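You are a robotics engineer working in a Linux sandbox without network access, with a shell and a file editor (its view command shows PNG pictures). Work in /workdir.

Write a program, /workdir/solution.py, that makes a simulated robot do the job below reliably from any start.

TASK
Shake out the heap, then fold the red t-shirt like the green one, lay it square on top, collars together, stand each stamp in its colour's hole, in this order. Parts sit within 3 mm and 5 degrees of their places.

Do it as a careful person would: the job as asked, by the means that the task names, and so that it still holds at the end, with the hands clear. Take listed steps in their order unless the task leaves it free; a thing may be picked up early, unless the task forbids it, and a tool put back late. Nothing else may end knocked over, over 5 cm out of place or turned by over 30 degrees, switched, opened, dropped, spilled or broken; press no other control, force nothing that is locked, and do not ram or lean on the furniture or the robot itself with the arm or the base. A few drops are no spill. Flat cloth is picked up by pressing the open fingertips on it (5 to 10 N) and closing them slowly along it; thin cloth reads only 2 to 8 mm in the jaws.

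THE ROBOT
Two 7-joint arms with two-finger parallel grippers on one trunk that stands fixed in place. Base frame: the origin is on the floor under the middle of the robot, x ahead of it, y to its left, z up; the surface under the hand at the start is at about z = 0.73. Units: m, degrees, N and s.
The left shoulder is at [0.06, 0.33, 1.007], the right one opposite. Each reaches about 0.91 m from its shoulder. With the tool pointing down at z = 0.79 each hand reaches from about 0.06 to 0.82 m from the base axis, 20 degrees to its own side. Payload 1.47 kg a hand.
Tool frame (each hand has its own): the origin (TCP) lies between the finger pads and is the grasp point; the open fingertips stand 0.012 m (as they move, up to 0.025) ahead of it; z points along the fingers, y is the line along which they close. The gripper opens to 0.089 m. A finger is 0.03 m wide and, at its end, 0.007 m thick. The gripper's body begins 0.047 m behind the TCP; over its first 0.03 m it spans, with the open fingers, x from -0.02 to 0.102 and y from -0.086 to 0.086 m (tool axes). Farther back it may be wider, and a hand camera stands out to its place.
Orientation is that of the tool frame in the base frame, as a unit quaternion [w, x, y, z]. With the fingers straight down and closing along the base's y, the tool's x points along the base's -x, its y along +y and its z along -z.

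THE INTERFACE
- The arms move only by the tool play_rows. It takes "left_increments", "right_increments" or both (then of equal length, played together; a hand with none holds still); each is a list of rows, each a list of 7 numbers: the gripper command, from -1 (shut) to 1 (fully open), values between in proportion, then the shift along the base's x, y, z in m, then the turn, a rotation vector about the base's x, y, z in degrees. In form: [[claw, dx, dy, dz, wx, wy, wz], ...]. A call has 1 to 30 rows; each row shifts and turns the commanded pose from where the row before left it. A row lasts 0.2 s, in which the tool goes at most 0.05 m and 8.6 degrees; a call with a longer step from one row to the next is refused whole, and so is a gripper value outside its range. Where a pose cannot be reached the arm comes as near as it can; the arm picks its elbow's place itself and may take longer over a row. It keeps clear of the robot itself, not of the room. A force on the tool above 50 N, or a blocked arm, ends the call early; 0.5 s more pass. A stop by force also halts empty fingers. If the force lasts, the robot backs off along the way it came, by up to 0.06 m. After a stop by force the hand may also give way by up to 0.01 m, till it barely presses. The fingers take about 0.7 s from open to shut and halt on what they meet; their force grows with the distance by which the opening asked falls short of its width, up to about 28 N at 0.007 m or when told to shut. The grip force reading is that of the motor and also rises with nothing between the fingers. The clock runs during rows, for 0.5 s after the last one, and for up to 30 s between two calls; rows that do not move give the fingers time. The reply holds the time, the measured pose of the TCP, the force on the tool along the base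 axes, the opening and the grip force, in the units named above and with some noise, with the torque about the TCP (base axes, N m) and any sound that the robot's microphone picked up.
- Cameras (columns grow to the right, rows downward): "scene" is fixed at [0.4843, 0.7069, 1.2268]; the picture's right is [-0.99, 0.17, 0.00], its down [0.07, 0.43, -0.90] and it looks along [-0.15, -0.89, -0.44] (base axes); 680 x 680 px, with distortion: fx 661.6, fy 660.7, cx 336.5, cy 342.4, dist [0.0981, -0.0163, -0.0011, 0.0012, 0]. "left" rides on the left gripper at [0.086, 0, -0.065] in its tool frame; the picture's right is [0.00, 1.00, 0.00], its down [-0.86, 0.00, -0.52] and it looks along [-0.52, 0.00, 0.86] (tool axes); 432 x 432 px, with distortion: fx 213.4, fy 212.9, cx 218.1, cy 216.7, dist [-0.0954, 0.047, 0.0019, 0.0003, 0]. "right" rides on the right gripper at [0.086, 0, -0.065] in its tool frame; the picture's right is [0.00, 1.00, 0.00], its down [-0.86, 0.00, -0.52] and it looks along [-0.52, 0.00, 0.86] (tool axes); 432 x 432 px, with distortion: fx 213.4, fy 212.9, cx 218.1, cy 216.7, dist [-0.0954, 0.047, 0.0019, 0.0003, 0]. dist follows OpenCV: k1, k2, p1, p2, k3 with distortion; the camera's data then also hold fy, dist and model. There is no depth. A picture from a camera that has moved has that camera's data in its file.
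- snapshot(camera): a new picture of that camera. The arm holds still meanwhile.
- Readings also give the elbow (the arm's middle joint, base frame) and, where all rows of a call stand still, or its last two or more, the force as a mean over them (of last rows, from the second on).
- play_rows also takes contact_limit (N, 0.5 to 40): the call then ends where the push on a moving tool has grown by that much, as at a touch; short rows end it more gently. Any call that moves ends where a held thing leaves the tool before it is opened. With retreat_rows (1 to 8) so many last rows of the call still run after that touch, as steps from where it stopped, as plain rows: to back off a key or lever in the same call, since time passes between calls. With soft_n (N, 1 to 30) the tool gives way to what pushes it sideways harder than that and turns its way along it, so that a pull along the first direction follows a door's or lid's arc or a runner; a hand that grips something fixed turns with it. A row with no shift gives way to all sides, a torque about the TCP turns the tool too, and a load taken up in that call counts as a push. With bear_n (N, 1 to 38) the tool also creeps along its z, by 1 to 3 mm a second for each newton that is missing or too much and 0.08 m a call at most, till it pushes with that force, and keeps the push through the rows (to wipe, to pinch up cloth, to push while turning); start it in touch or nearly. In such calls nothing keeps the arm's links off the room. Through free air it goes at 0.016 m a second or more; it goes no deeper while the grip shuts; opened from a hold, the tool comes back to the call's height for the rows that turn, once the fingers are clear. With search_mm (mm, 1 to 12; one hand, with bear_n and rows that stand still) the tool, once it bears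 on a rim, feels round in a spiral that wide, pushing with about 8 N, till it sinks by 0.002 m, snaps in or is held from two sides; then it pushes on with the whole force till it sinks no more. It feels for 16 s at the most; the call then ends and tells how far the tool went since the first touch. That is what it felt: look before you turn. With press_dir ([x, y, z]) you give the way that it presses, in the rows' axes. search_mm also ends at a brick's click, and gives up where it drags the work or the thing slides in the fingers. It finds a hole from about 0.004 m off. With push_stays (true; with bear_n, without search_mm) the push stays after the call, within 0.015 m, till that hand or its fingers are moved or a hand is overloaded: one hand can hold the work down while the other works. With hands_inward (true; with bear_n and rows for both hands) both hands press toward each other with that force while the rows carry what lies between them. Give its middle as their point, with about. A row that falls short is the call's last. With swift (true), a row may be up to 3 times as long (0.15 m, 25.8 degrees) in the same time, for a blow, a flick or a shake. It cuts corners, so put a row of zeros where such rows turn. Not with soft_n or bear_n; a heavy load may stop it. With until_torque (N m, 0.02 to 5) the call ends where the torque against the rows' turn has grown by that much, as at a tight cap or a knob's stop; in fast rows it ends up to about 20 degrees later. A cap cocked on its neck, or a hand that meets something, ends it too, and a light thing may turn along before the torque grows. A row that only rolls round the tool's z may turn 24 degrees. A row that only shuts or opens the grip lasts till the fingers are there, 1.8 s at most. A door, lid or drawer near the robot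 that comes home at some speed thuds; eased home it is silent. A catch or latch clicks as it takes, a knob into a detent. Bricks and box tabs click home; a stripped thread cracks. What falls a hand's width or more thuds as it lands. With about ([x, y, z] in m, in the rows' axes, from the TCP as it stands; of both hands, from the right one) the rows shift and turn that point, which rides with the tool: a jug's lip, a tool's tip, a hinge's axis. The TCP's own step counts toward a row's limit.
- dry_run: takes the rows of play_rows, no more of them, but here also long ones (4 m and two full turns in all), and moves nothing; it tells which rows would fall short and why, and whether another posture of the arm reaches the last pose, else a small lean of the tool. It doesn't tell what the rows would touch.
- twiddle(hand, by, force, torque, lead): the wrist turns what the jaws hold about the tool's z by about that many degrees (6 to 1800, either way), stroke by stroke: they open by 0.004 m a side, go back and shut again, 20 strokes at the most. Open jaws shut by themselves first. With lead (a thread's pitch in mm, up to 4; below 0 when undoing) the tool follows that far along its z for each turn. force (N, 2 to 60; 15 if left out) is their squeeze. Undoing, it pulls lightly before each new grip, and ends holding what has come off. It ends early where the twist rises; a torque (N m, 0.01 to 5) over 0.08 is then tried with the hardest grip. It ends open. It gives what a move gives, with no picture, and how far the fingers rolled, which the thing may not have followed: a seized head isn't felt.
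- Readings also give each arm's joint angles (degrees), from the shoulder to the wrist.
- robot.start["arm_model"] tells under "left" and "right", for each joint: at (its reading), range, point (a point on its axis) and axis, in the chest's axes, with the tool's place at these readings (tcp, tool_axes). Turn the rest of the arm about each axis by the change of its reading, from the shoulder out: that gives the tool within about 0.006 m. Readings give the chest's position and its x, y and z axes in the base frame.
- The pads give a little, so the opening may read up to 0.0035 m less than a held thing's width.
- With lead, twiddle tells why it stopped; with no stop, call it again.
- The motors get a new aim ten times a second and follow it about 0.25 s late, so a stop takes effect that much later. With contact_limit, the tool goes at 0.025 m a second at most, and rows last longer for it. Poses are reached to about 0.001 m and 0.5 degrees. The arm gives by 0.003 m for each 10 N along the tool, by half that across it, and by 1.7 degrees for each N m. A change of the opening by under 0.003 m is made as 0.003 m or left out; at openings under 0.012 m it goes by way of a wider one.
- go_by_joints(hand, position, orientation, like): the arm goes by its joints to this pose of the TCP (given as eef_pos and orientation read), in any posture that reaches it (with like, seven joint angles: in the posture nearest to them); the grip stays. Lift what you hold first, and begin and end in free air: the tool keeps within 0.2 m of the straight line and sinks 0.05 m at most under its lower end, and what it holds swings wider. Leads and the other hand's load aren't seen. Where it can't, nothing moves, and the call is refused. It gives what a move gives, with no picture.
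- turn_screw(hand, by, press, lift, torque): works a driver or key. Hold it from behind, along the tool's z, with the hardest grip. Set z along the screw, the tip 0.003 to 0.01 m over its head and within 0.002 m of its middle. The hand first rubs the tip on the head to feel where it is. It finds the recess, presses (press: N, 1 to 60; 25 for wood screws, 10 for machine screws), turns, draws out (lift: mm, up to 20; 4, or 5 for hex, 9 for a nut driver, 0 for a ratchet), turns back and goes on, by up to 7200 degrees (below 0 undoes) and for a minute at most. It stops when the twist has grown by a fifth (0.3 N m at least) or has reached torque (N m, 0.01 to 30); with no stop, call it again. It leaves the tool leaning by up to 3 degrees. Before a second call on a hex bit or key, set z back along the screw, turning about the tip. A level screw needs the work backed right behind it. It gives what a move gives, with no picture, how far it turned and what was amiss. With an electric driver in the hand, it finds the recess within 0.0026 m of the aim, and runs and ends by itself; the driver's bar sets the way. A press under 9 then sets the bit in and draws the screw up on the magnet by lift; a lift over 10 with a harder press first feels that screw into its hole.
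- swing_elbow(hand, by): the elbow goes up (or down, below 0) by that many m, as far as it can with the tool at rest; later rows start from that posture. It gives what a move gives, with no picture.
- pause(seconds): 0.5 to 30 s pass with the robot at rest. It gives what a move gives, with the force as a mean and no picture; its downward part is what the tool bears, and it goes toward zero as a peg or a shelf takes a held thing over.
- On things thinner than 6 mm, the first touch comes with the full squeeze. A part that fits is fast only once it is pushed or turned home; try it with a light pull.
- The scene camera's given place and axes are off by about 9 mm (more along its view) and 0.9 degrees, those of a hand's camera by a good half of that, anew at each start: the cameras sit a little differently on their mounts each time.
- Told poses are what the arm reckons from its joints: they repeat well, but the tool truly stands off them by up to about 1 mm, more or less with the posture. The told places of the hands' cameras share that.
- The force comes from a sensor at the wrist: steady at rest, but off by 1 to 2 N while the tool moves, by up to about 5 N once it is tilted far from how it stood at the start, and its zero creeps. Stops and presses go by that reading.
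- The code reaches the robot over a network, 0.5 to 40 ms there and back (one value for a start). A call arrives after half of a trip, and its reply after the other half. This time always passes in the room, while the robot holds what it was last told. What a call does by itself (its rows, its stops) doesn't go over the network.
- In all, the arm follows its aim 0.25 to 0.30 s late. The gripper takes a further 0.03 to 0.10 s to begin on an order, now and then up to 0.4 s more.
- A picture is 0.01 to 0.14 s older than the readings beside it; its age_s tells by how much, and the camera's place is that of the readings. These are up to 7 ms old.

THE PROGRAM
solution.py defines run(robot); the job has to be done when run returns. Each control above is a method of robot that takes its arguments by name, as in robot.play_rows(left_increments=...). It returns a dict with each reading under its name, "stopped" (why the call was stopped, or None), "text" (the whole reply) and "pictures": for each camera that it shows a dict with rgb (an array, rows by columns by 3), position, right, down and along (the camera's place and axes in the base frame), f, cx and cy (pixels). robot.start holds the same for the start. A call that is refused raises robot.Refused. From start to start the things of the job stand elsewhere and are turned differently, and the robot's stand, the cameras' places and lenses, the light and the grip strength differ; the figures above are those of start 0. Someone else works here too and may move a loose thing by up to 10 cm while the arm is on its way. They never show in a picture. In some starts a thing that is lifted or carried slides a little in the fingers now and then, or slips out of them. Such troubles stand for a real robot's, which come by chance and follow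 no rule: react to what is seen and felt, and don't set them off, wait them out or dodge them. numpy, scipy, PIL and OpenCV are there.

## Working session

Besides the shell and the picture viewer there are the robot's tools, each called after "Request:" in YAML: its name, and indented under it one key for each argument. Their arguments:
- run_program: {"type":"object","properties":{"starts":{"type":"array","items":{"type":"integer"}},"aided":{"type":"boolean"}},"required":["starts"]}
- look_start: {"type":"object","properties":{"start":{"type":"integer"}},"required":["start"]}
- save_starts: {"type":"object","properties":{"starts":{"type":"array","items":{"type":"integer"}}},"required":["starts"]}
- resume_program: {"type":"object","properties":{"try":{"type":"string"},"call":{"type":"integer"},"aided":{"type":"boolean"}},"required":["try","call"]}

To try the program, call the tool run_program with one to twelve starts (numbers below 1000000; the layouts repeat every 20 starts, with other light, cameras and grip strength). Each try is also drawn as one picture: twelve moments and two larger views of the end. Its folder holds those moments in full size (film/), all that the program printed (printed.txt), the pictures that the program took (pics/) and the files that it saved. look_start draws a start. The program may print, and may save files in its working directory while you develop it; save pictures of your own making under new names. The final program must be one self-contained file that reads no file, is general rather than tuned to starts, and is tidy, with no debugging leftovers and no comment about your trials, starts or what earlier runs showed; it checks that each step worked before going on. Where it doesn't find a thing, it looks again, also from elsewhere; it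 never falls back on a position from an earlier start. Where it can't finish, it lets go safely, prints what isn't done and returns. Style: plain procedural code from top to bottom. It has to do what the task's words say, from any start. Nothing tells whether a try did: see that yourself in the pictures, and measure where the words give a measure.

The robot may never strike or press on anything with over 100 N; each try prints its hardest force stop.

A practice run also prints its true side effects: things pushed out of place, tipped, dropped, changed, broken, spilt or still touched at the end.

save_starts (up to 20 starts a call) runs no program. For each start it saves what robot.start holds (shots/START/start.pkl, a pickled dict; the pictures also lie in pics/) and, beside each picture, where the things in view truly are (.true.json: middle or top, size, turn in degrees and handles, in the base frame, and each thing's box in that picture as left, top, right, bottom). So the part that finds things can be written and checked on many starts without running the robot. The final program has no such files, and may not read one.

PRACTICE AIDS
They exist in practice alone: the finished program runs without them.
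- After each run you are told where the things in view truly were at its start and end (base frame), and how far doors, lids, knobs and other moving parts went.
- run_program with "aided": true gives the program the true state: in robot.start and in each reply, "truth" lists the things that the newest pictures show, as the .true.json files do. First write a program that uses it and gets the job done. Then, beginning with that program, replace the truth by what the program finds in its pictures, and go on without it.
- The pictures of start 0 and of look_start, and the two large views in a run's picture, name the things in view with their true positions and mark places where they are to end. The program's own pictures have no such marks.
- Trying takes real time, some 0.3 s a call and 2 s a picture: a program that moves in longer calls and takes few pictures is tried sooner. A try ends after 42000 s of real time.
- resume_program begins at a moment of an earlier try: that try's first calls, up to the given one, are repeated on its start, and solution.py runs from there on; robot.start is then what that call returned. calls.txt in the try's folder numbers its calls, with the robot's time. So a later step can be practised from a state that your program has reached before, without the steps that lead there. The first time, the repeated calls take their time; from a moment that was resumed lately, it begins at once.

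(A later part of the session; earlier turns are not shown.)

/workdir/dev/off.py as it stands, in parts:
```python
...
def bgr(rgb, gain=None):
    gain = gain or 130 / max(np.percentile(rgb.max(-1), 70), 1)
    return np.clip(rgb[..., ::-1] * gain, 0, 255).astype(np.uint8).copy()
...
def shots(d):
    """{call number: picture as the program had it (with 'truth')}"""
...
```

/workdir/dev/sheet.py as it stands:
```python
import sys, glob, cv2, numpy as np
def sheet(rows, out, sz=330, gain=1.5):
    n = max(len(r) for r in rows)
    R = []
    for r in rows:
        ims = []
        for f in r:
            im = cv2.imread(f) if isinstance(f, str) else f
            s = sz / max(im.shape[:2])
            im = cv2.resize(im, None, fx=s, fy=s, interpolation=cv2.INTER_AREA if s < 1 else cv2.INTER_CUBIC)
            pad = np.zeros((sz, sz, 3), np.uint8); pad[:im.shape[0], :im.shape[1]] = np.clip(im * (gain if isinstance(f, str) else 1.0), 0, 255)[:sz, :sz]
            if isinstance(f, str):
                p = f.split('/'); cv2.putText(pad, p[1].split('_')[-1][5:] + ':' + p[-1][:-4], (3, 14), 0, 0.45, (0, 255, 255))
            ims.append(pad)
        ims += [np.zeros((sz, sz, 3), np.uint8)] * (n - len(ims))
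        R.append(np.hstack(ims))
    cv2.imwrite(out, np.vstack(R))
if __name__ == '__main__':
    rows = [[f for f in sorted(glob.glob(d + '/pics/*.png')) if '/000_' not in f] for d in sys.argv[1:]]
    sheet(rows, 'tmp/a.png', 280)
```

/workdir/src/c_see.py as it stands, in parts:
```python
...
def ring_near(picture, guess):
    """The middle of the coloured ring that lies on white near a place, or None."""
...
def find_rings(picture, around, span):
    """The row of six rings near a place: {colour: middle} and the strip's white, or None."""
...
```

```bash
cd /workdir; for s in 24 30 21 23; do echo == $s; grep -E "^  \*|^   >" runs/010_start$s/log.txt | cut -c1-190 | head -36; done
```

```text
== 24
  * began 1798793113.1443
  * look right (0.42, -0.22) 0.0385 [  0.3566  -0.2394   1.089  196.9908  14.3453   4.3833   0.0888] [-93. -33.  74.  92.  32.  97. -34.]
  * look right [ 0.3697 -0.1093] 0.05 [  0.3157  -0.1477   1.189  215.4778  12.2151   8.7058   0.0888] [-93. -33.  74.  92.  32.  97. -53.]
  * look right [ 0.3697 -0.1293] 0.0391 [  0.3049  -0.1155   0.919  167.9484  14.6694  -3.1319   0.0888] [-93. -33.  74.  92.  32.  97.  -5.]
  * look right [ 0.3697 -0.1293] 0.0523 [  0.4057  -0.1849   0.919  302.9484  -8.1582  12.5874   0.0888] [ -93.  -33.   74.   92.   32.   97. -140.]
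  * look right [0.3697 0.0307] 0.0471 [  0.2712  -0.0344   1.011  199.353   21.9692  14.0757   0.0888] [-93. -33.  74.  92.  32.  97. -37.]
  * look right [ 0.3697 -0.2693] 0.0498 [  0.307   -0.2478   1.029  161.0922  14.1906  -4.8607   0.0888] [-93. -33.  74.  92.  32.  97.   2.]
  * calibrate right 30 [ 0.002  -0.0006 -0.0076  0.0055  0.0027  0.0112] 0.1249 [ 0.4829 -0.128 ] [ 0.2532 -0.1279]
  * look left [ 0.3681 -0.108 ] 0.0559 [  0.33    -0.0538   1.189  125.1218   8.6297 -12.269    0.0888] [-10. -17.  -0. 113.   0.  85. -65.]
  * look left [ 0.3681 -0.128 ] 0.052 [  0.2935  -0.1352   0.9152 213.9273  19.1439  -1.5849   0.0888] [ 55. -31. -48. 112. -22.  90.  45.]
  * look left [ 0.3681 -0.128 ] 0.0724 [  0.423   -0.091    0.919   33.9273 -12.4462  -8.3721   0.0888] [  55.  -31.  -48.  112.  -22.   90. -135.]
  * look left [0.3681 0.032 ] 0.0839 [  0.3038   0.0481   1.029  165.9535  14.5515  -3.6406   0.0888] [ 55. -31. -48. 112. -22.  90.  -3.]
  * look left [ 0.3681 -0.268 ] 0.0402 [  0.3027  -0.1655   1.0094 127.2566  14.5765 -22.6066   0.0888] [ 55. -31. -48. 112. -22.  90. -42.]
  * look right [ 0.3681 -0.128 ] 0.0489 [  0.3127  -0.1643   1.089  213.2554  12.5435   8.2256   0.0888] [-93. -33.  74.  92.  32.  97. -51.]
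  * look left [ 0.3682 -0.1077] 0.0566 [  0.3301  -0.0535   1.189  125.1505   8.6359 -12.2646   0.0888] [ 55. -31. -48. 112. -22.  90. -44.]
  * look left [ 0.3682 -0.1277] 0.0522 [  0.2936  -0.1349   0.9152 213.9548  19.1446  -1.5757   0.0888] [ 55. -31. -48. 112. -22.  90.  45.]
  * look left [ 0.3682 -0.1277] 0.0724 [  0.4231  -0.0907   0.919   33.9548 -12.4422  -8.3781   0.0888] [  55.  -31.  -48.  112.  -22.   90. -135.]
  * look left [0.3682 0.0323] 0.0839 [  0.3039   0.0483   1.029  165.9929  14.554   -3.6306   0.0888] [ 55. -31. -48. 112. -22.  90.  -3.]
  * look left [ 0.3682 -0.2677] 0.0413 [  0.3028  -0.1653   1.0094 127.2773  14.5847 -22.6013   0.0888] [ 55. -31. -48. 112. -22.  90. -42.]
  * look right [ 0.3682 -0.1277] 0.0489 [  0.3128  -0.164    1.089  213.2826  12.5396   8.2315   0.0888] [-93. -33.  74.  92.  32.  97. -51.]
  * look left [ 0.3681 -0.1076] 0.0568 [  0.33    -0.0535   1.189  125.1465   8.635  -12.2652   0.0888] [ 55. -31. -48. 112. -22.  90. -44.]
  * look left [ 0.3681 -0.1276] 0.0531 [  0.2935  -0.1348   0.9152 213.9507  19.1445  -1.577    0.0888] [ 55. -31. -48. 112. -22.  90.  45.]
  * look left [ 0.3681 -0.1276] 0.0724 [  0.4231  -0.0906   0.919   33.9507 -12.4428  -8.3772   0.0888] [  55.  -31.  -48.  112.  -22.   90. -135.]
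  * look left [0.3681 0.0324] 0.0839 [  0.3038   0.0484   1.029  165.9903  14.5538  -3.6313   0.0888] [ 55. -31. -48. 112. -22.  90.  -3.]
  * look left [ 0.3681 -0.2676] 0.0419 [  0.3027  -0.1652   1.0094 127.273   14.583  -22.6024   0.0888] [ 55. -31. -48. 112. -22.  90. -42.]
  * ended 1798793277.4124
== 30
  * began 1798793145.3211
  * look right (0.42, -0.22) 0.0493 [  0.3566  -0.2393   1.089  196.9763  14.3464   4.3796   0.0888] [-93. -33.  74.  92.  32.  97. -34.]
  * look right (0.42, -0.05) 0.0436 [  0.3677  -0.0907   1.089  217.8651  11.8419   9.2071   0.0888] [-93. -33.  74.  92.  32.  97. -55.]
  * look right (0.6, -0.22) 0.0525 [  0.5351  -0.2332   1.089  191.5036  14.6987   2.9915   0.0888] [-93. -33.  74.  92.  32.  97. -29.]
  * look right (0.35, -0.3) 0.0486 [  0.2841  -0.3068   1.089  185.8866  14.9209   1.5384   0.0888] [-93. -33.  74.  92.  32.  97. -23.]
  * look right [ 0.3625 -0.1082] 0.05 [  0.309   -0.1473   1.189  216.2451  12.0974   8.8686   0.0888] [-93. -33.  74.  92.  32.  97. -54.]
  * look right [ 0.3625 -0.1282] 0.04 [  0.2975  -0.1152   0.919  168.7023  14.7093  -2.9386   0.0888] [-93. -33.  74.  92.  32.  97.  -6.]
  * look right [ 0.3625 -0.1282] 0.0524 [  0.3992  -0.1833   0.919  303.7023  -8.3232  12.479    0.0888] [ -93.  -33.   74.   92.   32.   97. -141.]
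  * look right [0.3625 0.0318] 0.0476 [  0.2648  -0.0345   1.011  200.0995  21.7839  14.3607   0.0888] [-93. -33.  74.  92.  32.  97. -38.]
  * look right [ 0.3625 -0.2682] 0.0497 [  0.2996  -0.2472   1.029  161.5362  14.2279  -4.7506   0.0888] [-93. -33.  74.  92.  32.  97.   1.]
  * look right [ 0.3625 -0.1282] 0.0489 [  0.3074  -0.1649   1.089  213.7023  12.479    8.3232   0.0888] [-93. -33.  74.  92.  32.  97. -51.]
  * look right [ 0.3635 -0.1092] 0.05 [  0.3099  -0.1482   1.189  216.0244  12.1315   8.8219   0.0888] [-93. -33.  74.  92.  32.  97. -53.]
  * look right [ 0.3635 -0.1292] 0.0399 [  0.2986  -0.116    0.919  168.4766  14.6976  -2.9965   0.0888] [-93. -33.  74.  92.  32.  97.  -6.]
  * look right [ 0.3635 -0.1292] 0.0524 [  0.4001  -0.1844   0.919  303.4766  -8.2739  12.5117   0.0888] [ -93.  -33.   74.   92.   32.   97. -141.]
  * look right [0.3635 0.0308] 0.0476 [  0.2656  -0.0353   1.011  199.922   21.8283  14.2931   0.0888] [-93. -33.  74.  92.  32.  97. -37.]
  * look right [ 0.3635 -0.2692] 0.0498 [  0.3008  -0.248    1.029  161.3114  14.2091  -4.8064   0.0888] [-93. -33.  74.  92.  32.  97.   1.]
  * look right [ 0.3635 -0.1292] 0.0489 [  0.3083  -0.1657   1.089  213.4766  12.5117   8.2739   0.0888] [-93. -33.  74.  92.  32.  97. -51.]
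  * look right (0.42, -0.22) 0.0493 [  0.3566  -0.2393   1.089  196.9763  14.3464   4.3796   0.0888] [-93. -33.  74.  92.  32.  97. -34.]
  * look right (0.42, -0.05) 0.0436 [  0.3677  -0.0907   1.089  217.8651  11.8419   9.2071   0.0888] [-93. -33.  74.  92.  32.  97. -55.]
  * look right (0.6, -0.22) 0.0525 [  0.5351  -0.2332   1.089  191.5036  14.6987   2.9915   0.0888] [-93. -33.  74.  92.  32.  97. -29.]
  * look right (0.35, -0.3) 0.0486 [  0.2841  -0.3068   1.089  185.8866  14.9209   1.5384   0.0888] [-93. -33.  74.  92.  32.  97. -23.]
  * look right (0.55, 0.1) 0.0534 [  0.5002   0.0563   1.089  221.262   11.2755   9.8925   0.0888] [-93. -33.  74.  92.  32.  97. -59.]
  * ended 1798793258.1285
== 21
  * began 1798793150.1195
  * look right (0.42, -0.22) 0.0324 [  0.3567  -0.2394   1.089  197.0098  14.3438   4.388    0.0888] [-93. -33.  74.  92.  32.  97. -34.]
  * look right (0.42, -0.05) 0.0438 [  0.3677  -0.0907   1.089  217.8926  11.8374   9.2128   0.0888] [-93. -33.  74.  92.  32.  97. -55.]
  * look right (0.6, -0.22) 0.0525 [  0.5351  -0.2332   1.089  191.5261  14.6975   2.9972   0.0888] [-93. -33.  74.  92.  32.  97. -29.]
  * look right (0.35, -0.3) 0.0486 [  0.2841  -0.3068   1.089  185.9277  14.9198   1.5491   0.0888] [-93. -33.  74.  92.  32.  97. -23.]
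  * look right (0.55, 0.1) 0.0534 [  0.5002   0.0563   1.089  221.281   11.2722   9.8963   0.0888] [-93. -33.  74.  92.  32.  97. -59.]
  * look right (0.42, -0.22) 0.0493 [  0.3567  -0.2394   1.089  197.0098  14.3438   4.388    0.0888] [-93. -33.  74.  92.  32.  97. -34.]
  * look right (0.42, -0.05) 0.0438 [  0.3677  -0.0907   1.089  217.8926  11.8374   9.2128   0.0888] [-93. -33.  74.  92.  32.  97. -55.]
  * look right (0.6, -0.22) 0.0525 [  0.5351  -0.2332   1.089  191.5261  14.6975   2.9972   0.0888] [-93. -33.  74.  92.  32.  97. -29.]
  * look right (0.35, -0.3) 0.0486 [  0.2841  -0.3068   1.089  185.9277  14.9198   1.5491   0.0888] [-93. -33.  74.  92.  32.  97. -23.]
  * look right (0.55, 0.1) 0.0534 [  0.5002   0.0563   1.089  221.281   11.2722   9.8963   0.0888] [-93. -33.  74.  92.  32.  97. -59.]
  * look right (0.42, -0.22) 0.0493 [  0.3567  -0.2394   1.089  197.0098  14.3438   4.388    0.0888] [-93. -33.  74.  92.  32.  97. -34.]
  * look right (0.42, -0.05) 0.0438 [  0.3677  -0.0907   1.089  217.8926  11.8374   9.2128   0.0888] [-93. -33.  74.  92.  32.  97. -55.]
  * look right (0.6, -0.22) 0.0525 [  0.5351  -0.2332   1.089  191.5261  14.6975   2.9972   0.0888] [-93. -33.  74.  92.  32.  97. -29.]
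  * look right (0.35, -0.3) 0.0486 [  0.2841  -0.3068   1.089  185.9277  14.9198   1.5491   0.0888] [-93. -33.  74.  92.  32.  97. -23.]
  * look right (0.55, 0.1) 0.0534 [  0.5002   0.0563   1.089  221.281   11.2722   9.8963   0.0888] [-93. -33.  74.  92.  32.  97. -59.]
  * ended 1798793224.5421
== 23
  * began 1798793145.8467
  * look right (0.42, -0.22) 0.0376 [  0.3567  -0.2394   1.089  197.0143  14.3435   4.3892   0.0888] [-93. -33.  74.  92.  32.  97. -34.]
  * look right (0.42, -0.05) 0.0439 [  0.3677  -0.0907   1.089  217.9003  11.8362   9.2143   0.0888] [-93. -33.  74.  92.  32.  97. -55.]
  * look right (0.6, -0.22) 0.0526 [  0.5351  -0.2332   1.089  191.5282  14.6974   2.9977   0.0888] [-93. -33.  74.  92.  32.  97. -29.]
  * look right (0.35, -0.3) 0.0486 [  0.2841  -0.3068   1.089  185.9297  14.9197   1.5496   0.0888] [-93. -33.  74.  92.  32.  97. -23.]
  * look right [ 0.3686 -0.107 ] 0.0501 [  0.3149  -0.1458   1.189  215.8846  12.153    8.7923   0.0888] [-93. -33.  74.  92.  32.  97. -53.]
  * look right [ 0.3686 -0.127 ] 0.0391 [  0.3037  -0.1136   0.919  168.3698  14.692   -3.0239   0.0888] [-93. -33.  74.  92.  32.  97.  -6.]
  * look right [ 0.3686 -0.127 ] 0.0525 [  0.4051  -0.1823   0.919  303.3698  -8.2506  12.5271   0.0888] [ -93.  -33.   74.   92.   32.   97. -141.]
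  * look right [0.3686 0.033 ] 0.0471 [  0.2704  -0.0326   1.011  199.6578  21.894   14.1923   0.0888] [-93. -33.  74.  92.  32.  97. -37.]
  * look right [ 0.3686 -0.267 ] 0.0499 [  0.3058  -0.246    1.029  161.5682  14.2305  -4.7426   0.0888] [-93. -33.  74.  92.  32.  97.   1.]
  * calibrate right 21 [-0.0016  0.0017  0.0001  0.0033 -0.0052 -0.002 ] 0.0686 [ 0.4804 -0.1283] [ 0.2505 -0.1285]
  * look left [ 0.3654 -0.1084] 0.0448 [  0.3276  -0.054    1.189  124.8536   8.5722 -12.3092   0.0888] [-10. -18.   0. 113.   0.  85. -66.]
  * look left [ 0.3654 -0.1284] 0.0393 [  0.2908  -0.1352   0.9152 213.6642  19.1364  -1.6727   0.0888] [ 55. -31. -48. 112. -22.  90.  45.]
  * look left [ 0.3654 -0.1284] 0.0732 [  0.4206  -0.0917   0.919   33.6642 -12.4845  -8.3149   0.0888] [  55.  -31.  -48.  112.  -22.   90. -136.]
  * look left [0.3654 0.0316] 0.0835 [  0.3012   0.048    1.029  165.6586  14.5326  -3.7155   0.0888] [ 55. -31. -48. 112. -22.  90.  -3.]
  * look left [ 0.3654 -0.2684] 0.0631 [  0.2628  -0.1357   0.9817 147.0292  23.4909 -29.5418   0.0888] [ 55. -31. -48. 112. -22.  90. -22.]
  * calibrate left 30 [-0.001   0.0035  0.0053 -0.0077  0.0019 -0.0017] 0.0908 [ 0.4818 -0.1277] [ 0.2519 -0.1278]
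  * look right [ 0.6069 -0.2578] 0.0526 [  0.5412  -0.2665   1.065  187.5383  14.8704   1.9678   0.0888] [-93. -33.  74.  92.  32.  97. -25.]
  * wall -0.4858
  * look right [ 0.3669 -0.1278] 0.0491 [  0.3116  -0.1642   1.089  213.4184  12.5201   8.2612   0.0888] [-93. -33.  74.  92.  32.  97. -51.]
  * look right (0.42, -0.22) 0.0493 [  0.3567  -0.2394   1.089  197.0143  14.3435   4.3892   0.0888] [-93. -33.  74.  92.  32.  97. -34.]
  * look right (0.42, -0.05) 0.0439 [  0.3677  -0.0907   1.089  217.9003  11.8362   9.2143   0.0888] [-93. -33.  74.  92.  32.  97. -55.]
  * look right (0.6, -0.22) 0.0526 [  0.5351  -0.2332   1.089  191.5282  14.6974   2.9977   0.0888] [-93. -33.  74.  92.  32.  97. -29.]
  * look right (0.35, -0.3) 0.0486 [  0.2841  -0.3068   1.089  185.9297  14.9197   1.5496   0.0888] [-93. -33.  74.  92.  32.  97. -23.]
  * look right (0.55, 0.1) 0.0534 [  0.5002   0.0563   1.089  221.2868  11.2712   9.8974   0.0888] [-93. -33.  74.  92.  32.  97. -59.]
  * ended 1798793263.6613
```

```bash
cd /workdir && for s in 22 8 29 34; do echo == $s; grep -E "^  \* (stamps|stamp |close|hole|depth|set down|sight|TEST|wall|off)|^   > (stopped in row .* (blocked|left)|.*reach|.*leant)" runs/010_start$s/log.txt | sed -e 's/array//g; s/  */ /g' | cut -c1-150 | awk '/\* stamp|TEST/{printf "\n"} {printf "%s;", $0}' | sed -e 's/\* //g' | cut -c1-400 | head -24; echo; done
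```

```text
== 22
 wall -0.4818;
 stamps ['purple', 'blue', 'green', 'yellow', 'orange', 'red'] {'purple': (([ 0.6067, -0.1249]), ([0., 0., 1.])), 'blue': (([ 0.5763, -0.3435]), ([0; sight in 0.0061 [([ 0.3896, -0.1269]), ([ 0.3886, -0.1278])];
 stamp purple (([ 0.6067, -0.1249]), ([0., 0., 1.])) 0.0389 [ 0.6067 -0.1249 0.86 225. -8.4853 -8.4853 0.044 ] [ 0.2513 -0.1268 0.786 180.0284 -12. ; close look (([ 0.6066, -0.127 ]), ([0., 0., 1.])); hole [ 0.2513 -0.1268] [ 0.2515 -0.1271]; off [-0.0003 -0.0005]; depth 0.0005;
 stamp blue (([ 0.5763, -0.3435]), ([0., 0., 1.])) 0.0414 [ 0.5763 -0.3435 0.86 225. -0. -0. 0.044 ] [ 0.2974 -0.1272 0.786 180.0284 -0. -0. 0.044 ]; close look (([ 0.5756, -0.3441]), ([0., 0., 1.])); hole [ 0.2974 -0.1272] [ 0.2972 -0.1268]; off [-0.0001 -0.0001]; depth 0.0025;
 stamp green (([ 0.5962, -0.2248]), ([0., 0., 1.])) 0.0386 [ 0.5962 -0.2248 0.86 195. -11.5911 -3.1058 0.044 ] [ 0.343 -0.1268 0.786 180.0284 -12. -; close look (([ 0.5962, -0.2256]), ([0., 0., 1.])); hole [ 0.343 -0.1268] [ 0.3437 -0.1261]; off [-0.0007 -0.0007]; depth 0.0003;
 stamp yellow (([ 0.6585, -0.2905]), ([0., 0., 1.])) 0.0444 [ 0.6585 -0.2905 0.86 90. 0. 12. 0.044 ] [ 0.3897 -0.1261 0.786 180.0284 -12. -0.006 0.0; close look (([ 0.6587, -0.2914]), ([0., 0., 1.]));
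 TEST DROP;
 stamps ['yellow', 'orange', 'red'] {'yellow': (([ 0.5756, -0.0745]), ([-0.9157, -0.4019, 0. ])), 'orange': (([ 0.684 , -0.1567]), ([0., 0., 1.])), ;
 stamp orange (([ 0.684 , -0.1567]), ([0., 0., 1.])) 0.0427 [ 0.684 -0.1567 0.86 195. -0. -0. 0.044 ] [ 0.4356 -0.1266 0.786 179.8194 -0. 0. 0.044 ]; close look (([ 0.684 , -0.1567]), ([0., 0., 1.])); hole [ 0.4356 -0.1266] [ 0.4355 -0.1261]; off [-0.0001 -0.0001]; depth -0.0002;
 stamp red (([ 0.6429, -0.2408]), ([0., 0., 1.])) 0.0408 [ 0.6429 -0.2408 0.86 180. -0. 0. 0.044 ] [ 0.4813 -0.1263 0.786 179.8194 -0. 0. 0.044 ] [-; close look (([ 0.6424, -0.2408]), ([0., 0., 1.])); hole [ 0.4813 -0.1263] [ 0.4823 -0.1255]; off [0.0001 0.0001]; depth 0.0002;
 stamp yellow (([ 0.5756, -0.0745]), ([-0.9157, -0.4019, 0. ])) 0.0384 [ 0.5756 -0.0745 0.86 -156.3016 -0. -0. 0.036 ] [ 0.5079 0.0274 0.757 -116.41; close look (([ 0.5738, -0.0745]), ([-0.9084, -0.4181, 0. ])); set down 0.002;
 stamps ['yellow'] {'yellow': (([0.508 , 0.0313]), ([-0.4045, -0.9146, -0. ]))};
 stamp yellow (([0.508 , 0.0313]), ([-0.4045, -0.9146, -0. ])) 0.0371 [ 0.5036 0.0212 0.86 -113.8571 24.2675 54.8734 0.04 ] [ 0.4277 0.0272 0.769 -2; close look (([0.5081, 0.0305]), ([-0.4047, -0.9145, -0. ])); set down 0.0021;
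 stamps [] {};

== 8
 wall -0.4843;
 stamps ['purple', 'blue', 'green', 'yellow', 'orange', 'red'] {'purple': (([ 0.5675, -0.1702]), ([0., 0., 1.])), 'blue': (([ 0.5577, -0.2753]), ([0; sight in 0.0059 [([ 0.3923, -0.1289]), ([ 0.3898, -0.129 ])];
 stamp purple (([ 0.5675, -0.1702]), ([0., 0., 1.])) 0.0383 [ 0.5675 -0.1702 0.86 240. -0. -0. 0.044 ] [ 0.2529 -0.1289 0.786 180.0112 -0. -0. 0.044; close look (([ 0.5667, -0.1734]), ([0., 0., 1.])); hole [ 0.2529 -0.1289] [ 0.2527 -0.1287]; off [-0.0004 -0. ]; depth 0.0181; depth -0.0002;
 stamps ['blue', 'green', 'yellow', 'orange', 'red'] {'blue': (([ 0.5571, -0.2753]), ([0., 0., 1.])), 'green': (([ 0.6674, -0.2271]), ([0., 0., 1.]);
 stamp blue (([ 0.5571, -0.2753]), ([0., 0., 1.])) 0.043 [ 0.5571 -0.2753 0.86 210. -10.3923 -6. 0.044 ] [ 0.2981 -0.1299 0.786 180.2342 -11.9999 -0; close look (([ 0.5581, -0.2755]), ([0., 0., 1.])); hole [ 0.2981 -0.1299] [ 0.2992 -0.1289]; off [-0.0006 -0.0002]; depth 0.0002;
 stamp green (([ 0.6674, -0.2271]), ([0., 0., 1.])) 0.0414 [ 0.6674 -0.2271 0.86 225. -0. -0. 0.044 ] [ 0.3451 -0.1289 0.786 180.2342 -0. -0. 0.044 ; close look (([ 0.6664, -0.2288]), ([0., 0., 1.])); hole [ 0.3451 -0.1289] [ 0.3466 -0.1297]; off [0.0005 0.0001]; depth 0.0183; depth 0.0;
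 stamps ['orange', 'red'] {'orange': (([ 0.6097, -0.1057]), ([0., 0., 1.])), 'red': (([ 0.5972, -0.2645]), ([0., 0., 1.]))};
 stamp orange (([ 0.6097, -0.1057]), ([0., 0., 1.])) 0.0415 [ 0.6097 -0.1057 0.86 180. -0. 0. 0.044 ] [ 0.4386 -0.1307 0.786 179.7293 -0. 0. 0.044 ]; close look (([ 0.6093, -0.1068]), ([0., 0., 1.])); hole [ 0.4386 -0.1307] [ 0.4393 -0.1299]; off [-0.0007 -0.0005]; depth -0.0002;
 stamp red (([ 0.5972, -0.2645]), ([0., 0., 1.])) 0.0413 [ 0.5972 -0.2645 0.86 180. -0. 0. 0.044 ] [ 0.4852 -0.13 0.786 179.7293 -0. 0. 0.044 ] [-93; close look (([ 0.5968, -0.2646]), ([0., 0., 1.])); hole [ 0.4852 -0.13 ] [ 0.4858 -0.1304]; off [-0.0002 -0.0006]; depth -0.0001;
 stamps [] {};

== 29
 wall -0.4837;
 stamps ['purple', 'blue', 'green', 'yellow', 'orange', 'red'] {'purple': (([ 0.561 , -0.1875]), ([0., 0., 1.])), 'blue': (([ 0.6604, -0.3794]), ([0; sight in 0.0061 [([ 0.3911, -0.1267]), ([ 0.39 , -0.1263])];
 stamp purple (([ 0.561 , -0.1875]), ([0., 0., 1.])) 0.0396 [ 0.561 -0.1875 0.86 225. -8.4853 -8.4853 0.044 ] [ 0.2528 -0.1267 0.786 180.0804 -12. -; close look (([ 0.5607, -0.189 ]), ([0., 0., 1.])); hole [ 0.2528 -0.1267] [ 0.2532 -0.1265]; off [-0.0001 -0.0007]; depth -0.0001;
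 stamp blue (([ 0.6604, -0.3794]), ([0., 0., 1.])) 0.0399 [ 0.6604 -0.3794 0.86 225. -0. -0. 0.044 ] [ 0.2993 -0.1262 0.786 180.0804 -0. -0. 0.044 ]; close look (([ 0.6582, -0.3794]), ([0., 0., 1.])); hole [ 0.2993 -0.1262] [ 0.2998 -0.1257]; off [0.0001 0.0001]; depth 0.0004;
 stamp green (([ 0.6023, -0.1337]), ([0., 0., 1.])) 0.048 [ 0.6023 -0.1337 0.86 90. 0. 24. 0.044 ] [ 0.3458 -0.1257 0.786 180.0804 -24. -0.0337 0.04; close look (([ 0.6023, -0.1345]), ([0., 0., 1.]));
 TEST DROP;
 stamps ['green', 'yellow', 'orange', 'red'] {'green': (([ 0.4752, -0.1428]), ([-0.9672, -0.254 , 0. ])), 'yellow': (([ 0.547, -0.261]), ([0., 0., 1;
 stamp yellow (([ 0.547, -0.261]), ([0., 0., 1.])) 0.0452 [ 0.547 -0.261 0.86 195. -11.5911 -3.1058 0.044 ] [ 0.3914 -0.1258 0.786 179.3659 -11.9993; close look None;
 stamps ['green', 'yellow', 'orange', 'red'] {'green': (([ 0.4394, -0.1901]), ([-0.9994, 0.034 , 0. ])), 'yellow': (([ 0.5475, -0.261 ]), ([0., 0., ;
 stamp yellow (([ 0.5475, -0.261 ]), ([0., 0., 1.])) 0.0452 [ 0.5475 -0.261 0.86 195. -11.5911 -3.1058 0.044 ] [ 0.3913 -0.1259 0.786 179.2876 -11.9; close look None;
 stamps ['green', 'yellow', 'orange', 'red'] {'green': (([ 0.4753, -0.1426]), ([-0.968 , -0.2511, 0. ])), 'yellow': (([ 0.5471, -0.2612]), ([0., 0.,;
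 stamp orange (([ 0.6136, -0.1793]), ([0., 0., 1.])) 0.0413 [ 0.6136 -0.1793 0.86 195. -0. -0. 0.044 ] [ 0.4372 -0.1261 0.786 179.7918 -0. 0. 0.044 ; close look (([ 0.6129, -0.1802]), ([0., 0., 1.])); hole [ 0.4372 -0.1261] [ 0.4378 -0.1256]; off [0.0001 0.0002]; depth 0.0002;
 stamp red (([ 0.6501, -0.2541]), ([0., 0., 1.])) 0.0404 [ 0.6501 -0.2541 0.86 180. -0. 0. 0.044 ] [ 0.4831 -0.1255 0.786 179.7918 -0. 0. 0.044 ] [-; close look (([ 0.649 , -0.2539]), ([0., 0., 1.])); hole [ 0.4831 -0.1255] None;
 stamps ['green', 'yellow', 'red'] {'green': (([ 0.479 , -0.1476]), ([-0.9091, -0.4167, 0. ])), 'yellow': (([ 0.5471, -0.2613]), ([0., 0., 1.])), 'r;
 stamp red (([ 0.6505, -0.2516]), ([0., 0., 1.])) 0.0404 [ 0.6505 -0.2516 0.86 180. -0. 0. 0.044 ] [ 0.4827 -0.1252 0.786 179.8916 -0. 0. 0.044 ] [-; close look (([ 0.6494, -0.2518]), ([0., 0., 1.])); hole [ 0.4827 -0.1252] None;
 stamps ['green', 'yellow', 'red'] {'green': (([ 0.4792, -0.1462]), ([-0.9107, -0.4131, 0. ])), 'yellow': (([ 0.5473, -0.2614]), ([0., 0., 1.])), 'r;
 stamp yellow (([ 0.5473, -0.2614]), ([0., 0., 1.])) 0.0452 [ 0.5473 -0.2614 0.86 195. -11.5911 -3.1058 0.044 ] [ 0.3917 -0.1253 0.786 179.3947 -11.; close look (([ 0.5498, -0.2609]), ([0., 0., 1.])); hole [ 0.3917 -0.1253] [ 0.3927 -0.1248]; off [-0.0005 -0.0006]; depth -0.0002;
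 stamp red (([ 0.6508, -0.2507]), ([0., 0., 1.])) 0.0409 [ 0.6508 -0.2507 0.86 180. -0. 0. 0.044 ] [ 0.4853 -0.1266 0.786 179.3947 -0. 0. 0.044 ] [-; close look (([ 0.6492, -0.2508]), ([0., 0., 1.])); hole [ 0.4853 -0.1266] None;
 stamps ['green', 'red'] {'green': (([ 0.4795, -0.1463]), ([-0.9097, -0.4153, 0. ])), 'red': (([ 0.6513, -0.2494]), ([0., 0., 1.]))};
 stamp red (([ 0.6513, -0.2494]), ([0., 0., 1.])) 0.0406 [ 0.6513 -0.2494 0.86 180. -0. 0. 0.044 ] [ 0.4839 -0.1249 0.786 179.7515 -0. 0. 0.044 ] [-; close look (([ 0.6498, -0.2496]), ([0., 0., 1.])); hole [ 0.4839 -0.1249] None;
 stamps ['green', 'red'] {'green': (([ 0.4801, -0.1463]), ([-0.9096, -0.4155, 0. ])), 'red': (([ 0.651 , -0.2481]), ([0., 0., 1.]))};
 stamp red (([ 0.651 , -0.2481]), ([0., 0., 1.])) 0.0406 [ 0.651 -0.2481 0.86 180. -0. 0. 0.044 ] [ 0.4837 -0.1251 0.786 179.683 -0. 0. 0.044 ] [-93; close look (([ 0.6498, -0.2483]), ([0., 0., 1.])); hole [ 0.4837 -0.1251] None;
 stamps ['green', 'red'] {'green': (([ 0.4795, -0.1455]), ([-0.9091, -0.4166, 0. ])), 'red': (([ 0.6515, -0.2467]), ([0., 0., 1.]))};
 stamp red (([ 0.6515, -0.2467]), ([0., 0., 1.])) 0.0406 [ 0.6515 -0.2467 0.86 180. -0. 0. 0.044 ] [ 0.4835 -0.125 0.786 179.6767 -0. 0. 0.044 ] [-9; close look (([ 0.65 , -0.2467]), ([0., 0., 1.])); hole [ 0.4835 -0.125 ] None;

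== 34
 wall -0.4845;
 stamps ['purple', 'blue', 'green', 'orange', 'red'] {'purple': (([ 0.6191, -0.2733]), ([0., 0., 1.])), 'blue': (([ 0.5803, -0.3586]), ([0., 0., 1.]; sight in 0.006 [([ 0.391 , -0.1281]), ([ 0.389, -0.129])];
 stamp purple (([ 0.6191, -0.2733]), ([0., 0., 1.])) 0.0403 [ 0.6191 -0.2733 0.86 255. -0. -0. 0.044 ] [ 0.2517 -0.1281 0.786 179.9835 -0. 0. 0.044 ; close look (([ 0.6187, -0.2764]), ([0., 0., 1.])); hole [ 0.2517 -0.1281] [ 0.2517 -0.1284]; off [-0.0004 -0. ]; depth 0.016; depth -0.0017;
 stamps ['blue', 'green', 'yellow', 'orange', 'red'] {'blue': (([ 0.5794, -0.359 ]), ([0., 0., 1.])), 'green': (([ 0.5839, -0.1638]), ([0., 0., 1.]);
 stamp blue (([ 0.5794, -0.359 ]), ([0., 0., 1.])) 0.0433 [ 0.5794 -0.359 0.86 210. -10.3923 -6. 0.044 ] [ 0.3004 -0.1238 0.786 178.855 -11.9976 0.2; close look (([ 0.5789, -0.3592]), ([0., 0., 1.])); hole [ 0.3004 -0.1238] [ 0.3014 -0.1232]; off [-0. 0.]; depth 0.0172; depth -0.0011;
 stamps ['green', 'yellow', 'orange', 'red'] {'green': (([ 0.5834, -0.1639]), ([0., 0., 1.])), 'yellow': (([ 0.6305, -0.3586]), ([0., 0., 1.])), 'or;
 stamp green (([ 0.5834, -0.1639]), ([0., 0., 1.])) 0.0405 [ 0.5834 -0.1639 0.86 210. -0. -0. 0.044 ] [ 0.3459 -0.1248 0.786 178.9565 -0. 0. 0.044 ]; close look (([ 0.5836, -0.1662]), ([0., 0., 1.])); hole [ 0.3459 -0.1248] [ 0.3469 -0.1243]; off [ 0.0003 -0.0002]; depth 0.0165; depth -0.0018;
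 stamps ['yellow', 'orange', 'red'] {'yellow': (([ 0.6306, -0.3586]), ([0., 0., 1.])), 'orange': (([ 0.6503, -0.1259]), ([0., 0., 1.])), 'red': (([ ;
 stamp yellow (([ 0.6306, -0.3586]), ([0., 0., 1.])) 0.0416 [ 0.6306 -0.3586 0.86 195. -11.5911 -3.1058 0.044 ] [ 0.3938 -0.1242 0.786 178.6764 -11.; close look (([ 0.6312, -0.358 ]), ([0., 0., 1.]));
 TEST DROP;
 stamps ['yellow', 'orange', 'red'] {'yellow': (([ 0.5997, -0.045 ]), ([-0.998 , 0.0632, 0. ])), 'orange': (([ 0.6505, -0.1259]), ([0., 0., 1.])), ';
 stamp orange (([ 0.6505, -0.1259]), ([0., 0., 1.])) 0.0401 [ 0.6505 -0.1259 0.86 180. -0. 0. 0.044 ] [ 0.4398 -0.1254 0.786 178.6981 -0. 0. 0.044 ]; close look (([ 0.6502, -0.1266]), ([0., 0., 1.])); > stopped in row 9 (right hand): the held thing left the tool; the commanded pose is now the measured one;
 stamps ['yellow', 'orange', 'red'] {'yellow': (([ 0.6 , -0.0449]), ([-0.9983, 0.0587, 0. ])), 'orange': (([ 0.5827, -0.1578]), ([ 0.5587, -0.8294, ;
 stamp red (([ 0.6211, -0.2216]), ([0., 0., 1.])) 0.052 [ 0.6211 -0.2216 0.86 75. 0. 0. 0.044 ] [ 0.4856 -0.1264 0.786 178.6822 -0. 0. 0.044 ] [-101; close look (([ 0.623 , -0.2203]), ([0., 0., 1.])); hole [ 0.4856 -0.1264] [ 0.4867 -0.1263]; off [ 0. -0.0004]; depth -0.0007;
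 stamp yellow (([ 0.6 , -0.0449]), ([-0.9983, 0.0587, 0. ])) 0.0486 [ 0.6 -0.0449 0.86 176.6366 -0. 0. 0.036 ] [ 0.5154 0.0261 0.757 243.0161 -0. -0; close look (([ 0.597 , -0.0444]), ([-0.9989, 0.0464, 0. ])); set down -0.0004;
 stamps ['yellow', 'orange'] {'yellow': (([0.5167, 0.0272]), ([-0.441 , -0.8975, -0. ])), 'orange': (([ 0.5828, -0.1577]), ([ 0.5632, -0.8263, -0. ];
 stamp orange (([ 0.5828, -0.1577]), ([ 0.5632, -0.8263, -0. ])) 0.0532 [ 0.5828 -0.1577 0.86 -55.7214 0. -0. 0.036 ] [ 0.5139 0.0265 0.757 -116.861; close look (([ 0.5855, -0.161 ]), ([ 0.5624, -0.8268, -0. ])); set down 0.0232;
 stamps ['orange'] {'orange': (([0.4329, 0.0614]), ([-0.3456, -0.9384, -0. ]))};
 stamp orange (([0.4329, 0.0614]), ([-0.3456, -0.9384, -0. ])) 0.0526 [ 0.4329 0.0614 0.86 -200.2199 -14.0756 5.1844 0.072 ] [ 0.5145 0.026 0.757 -2; close look (([0.4335, 0.0593]), ([0.4859, 0.874 , 0. ])); set down 0.0241;
 stamps ['yellow', 'orange'] {'yellow': (([0.5187, 0.0265]), ([-0.4497, -0.8932, -0. ])), 'orange': (([ 0.9212, -0.2194]), ([-0.5265, -0.8502, -0. ];
 stamp yellow (([0.5187, 0.0265]), ([-0.4497, -0.8932, -0. ])) 0.0385 [ 0.5138 0.0167 0.86 -116.7262 26.9837 53.5899 0.04 ] [ 0.4348 0.0276 0.769 -2; close look (([0.5191, 0.0262]), ([-0.4523, -0.8919, -0. ])); set down 0.0016;
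 stamps ['yellow', 'orange'] {'yellow': (([0.4181, 0.0365]), ([0., 0., 1.])), 'orange': (([ 0.9211, -0.2195]), ([-0.5147, -0.8574, -0. ]))};
 stamp yellow (([0.4181, 0.0365]), ([0., 0., 1.])) 0.0428 [ 0.4181 0.0365 0.86 150. -20.7846 12. 0.044 ] [ 0.3941 -0.1246 0.786 178.6543 -23.9934 0.; close look (([0.4206, 0.0354]), ([0., 0., 1.])); hole [ 0.3941 -0.1246] [ 0.3952 -0.124 ]; off [0.0006 0. ]; depth -0.0014;
 stamp orange (([ 0.9211, -0.2195]), ([-0.5147, -0.8574, -0. ])) -0.05 [ 0.9211 -0.2195 0.86 59.0244 0. 0. 0.036 ] [ 0.5157 0.0262 0.757 63.0025 0. ;
```

```bash
cd /workdir && cat > tmp/s8.py <<'E'
import sys,re; sys.path[:0]=['dev','tmp']
from off import *
rows=[]
for d,idx in (('21',[0,1,3]),('30',[0,5,6]),('23',[0,15,16]),('24',[6,7,8])):
    S=shots('runs/010_start'+d); ks=sorted(S); r=[]
    for i in idx:
        p=S[ks[i]]; im=bgr(p['rgb']); r.append(im)
        f=find_rings(p,(0.42,-0.2),0.35)
        T=[np.array([0.482-0.046*k,-0.128]) for k in range(6)]
        print(d,i,p['rgb'].mean((0,1)).round(), f is not None,[None if (q:=ring_near(p,t)) is None else (1000*(q-t)).round(1).tolist() for t in T])
    rows.append(r)
sheet(rows,'tmp/a.png',432)
E
python3 tmp/s8.py
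```

```text
21 0 [94. 85. 71.] False [None, None, [1.4, -5.0], None, None, None]
21 1 [104.  93.  77.] False [None, None, [1.1, 0.3], None, None, None]
21 3 [104.  97.  83.] False [None, [-1.9, -8.4], [-0.5, -8.0], None, None, None]
30 0 [74. 61. 48.] False [None, [-4.2, -0.5], [-4.0, -0.5], [-3.5, -0.8], None, None]
30 5 [64. 53. 40.] True [[-5.0, 2.2], [-4.4, 2.0], [-3.8, 1.8], [-3.3, 1.7], None, [-2.2, 1.3]]
30 6 [76. 62. 46.] True [[0.9, -1.5], [1.4, -1.7], [1.9, -2.0], [2.5, -2.1], [3.1, -2.4], [3.6, -2.5]]
23 0 [82. 75. 65.] False [[1.0, 1.4], [1.0, 1.4], [1.0, 1.3], None, None, None]
23 15 [75. 68. 59.] False [[-1.7, 0.1], [-1.5, 0.1], [-1.6, -0.0], None, None, None]
23 16 [77. 70. 61.] False [None, [-1.6, 0.0], [-1.6, -0.0], None, None, None]
24 6 [72. 69. 60.] True [None, [-1.4, 5.5], [-0.4, 5.8], [0.6, 6.0], None, [2.2, 6.5]]
24 7 [74. 71. 62.] False [None, None, None, None, None, None]
24 8 [74. 70. 60.] False [None, None, None, None, None, None]
```

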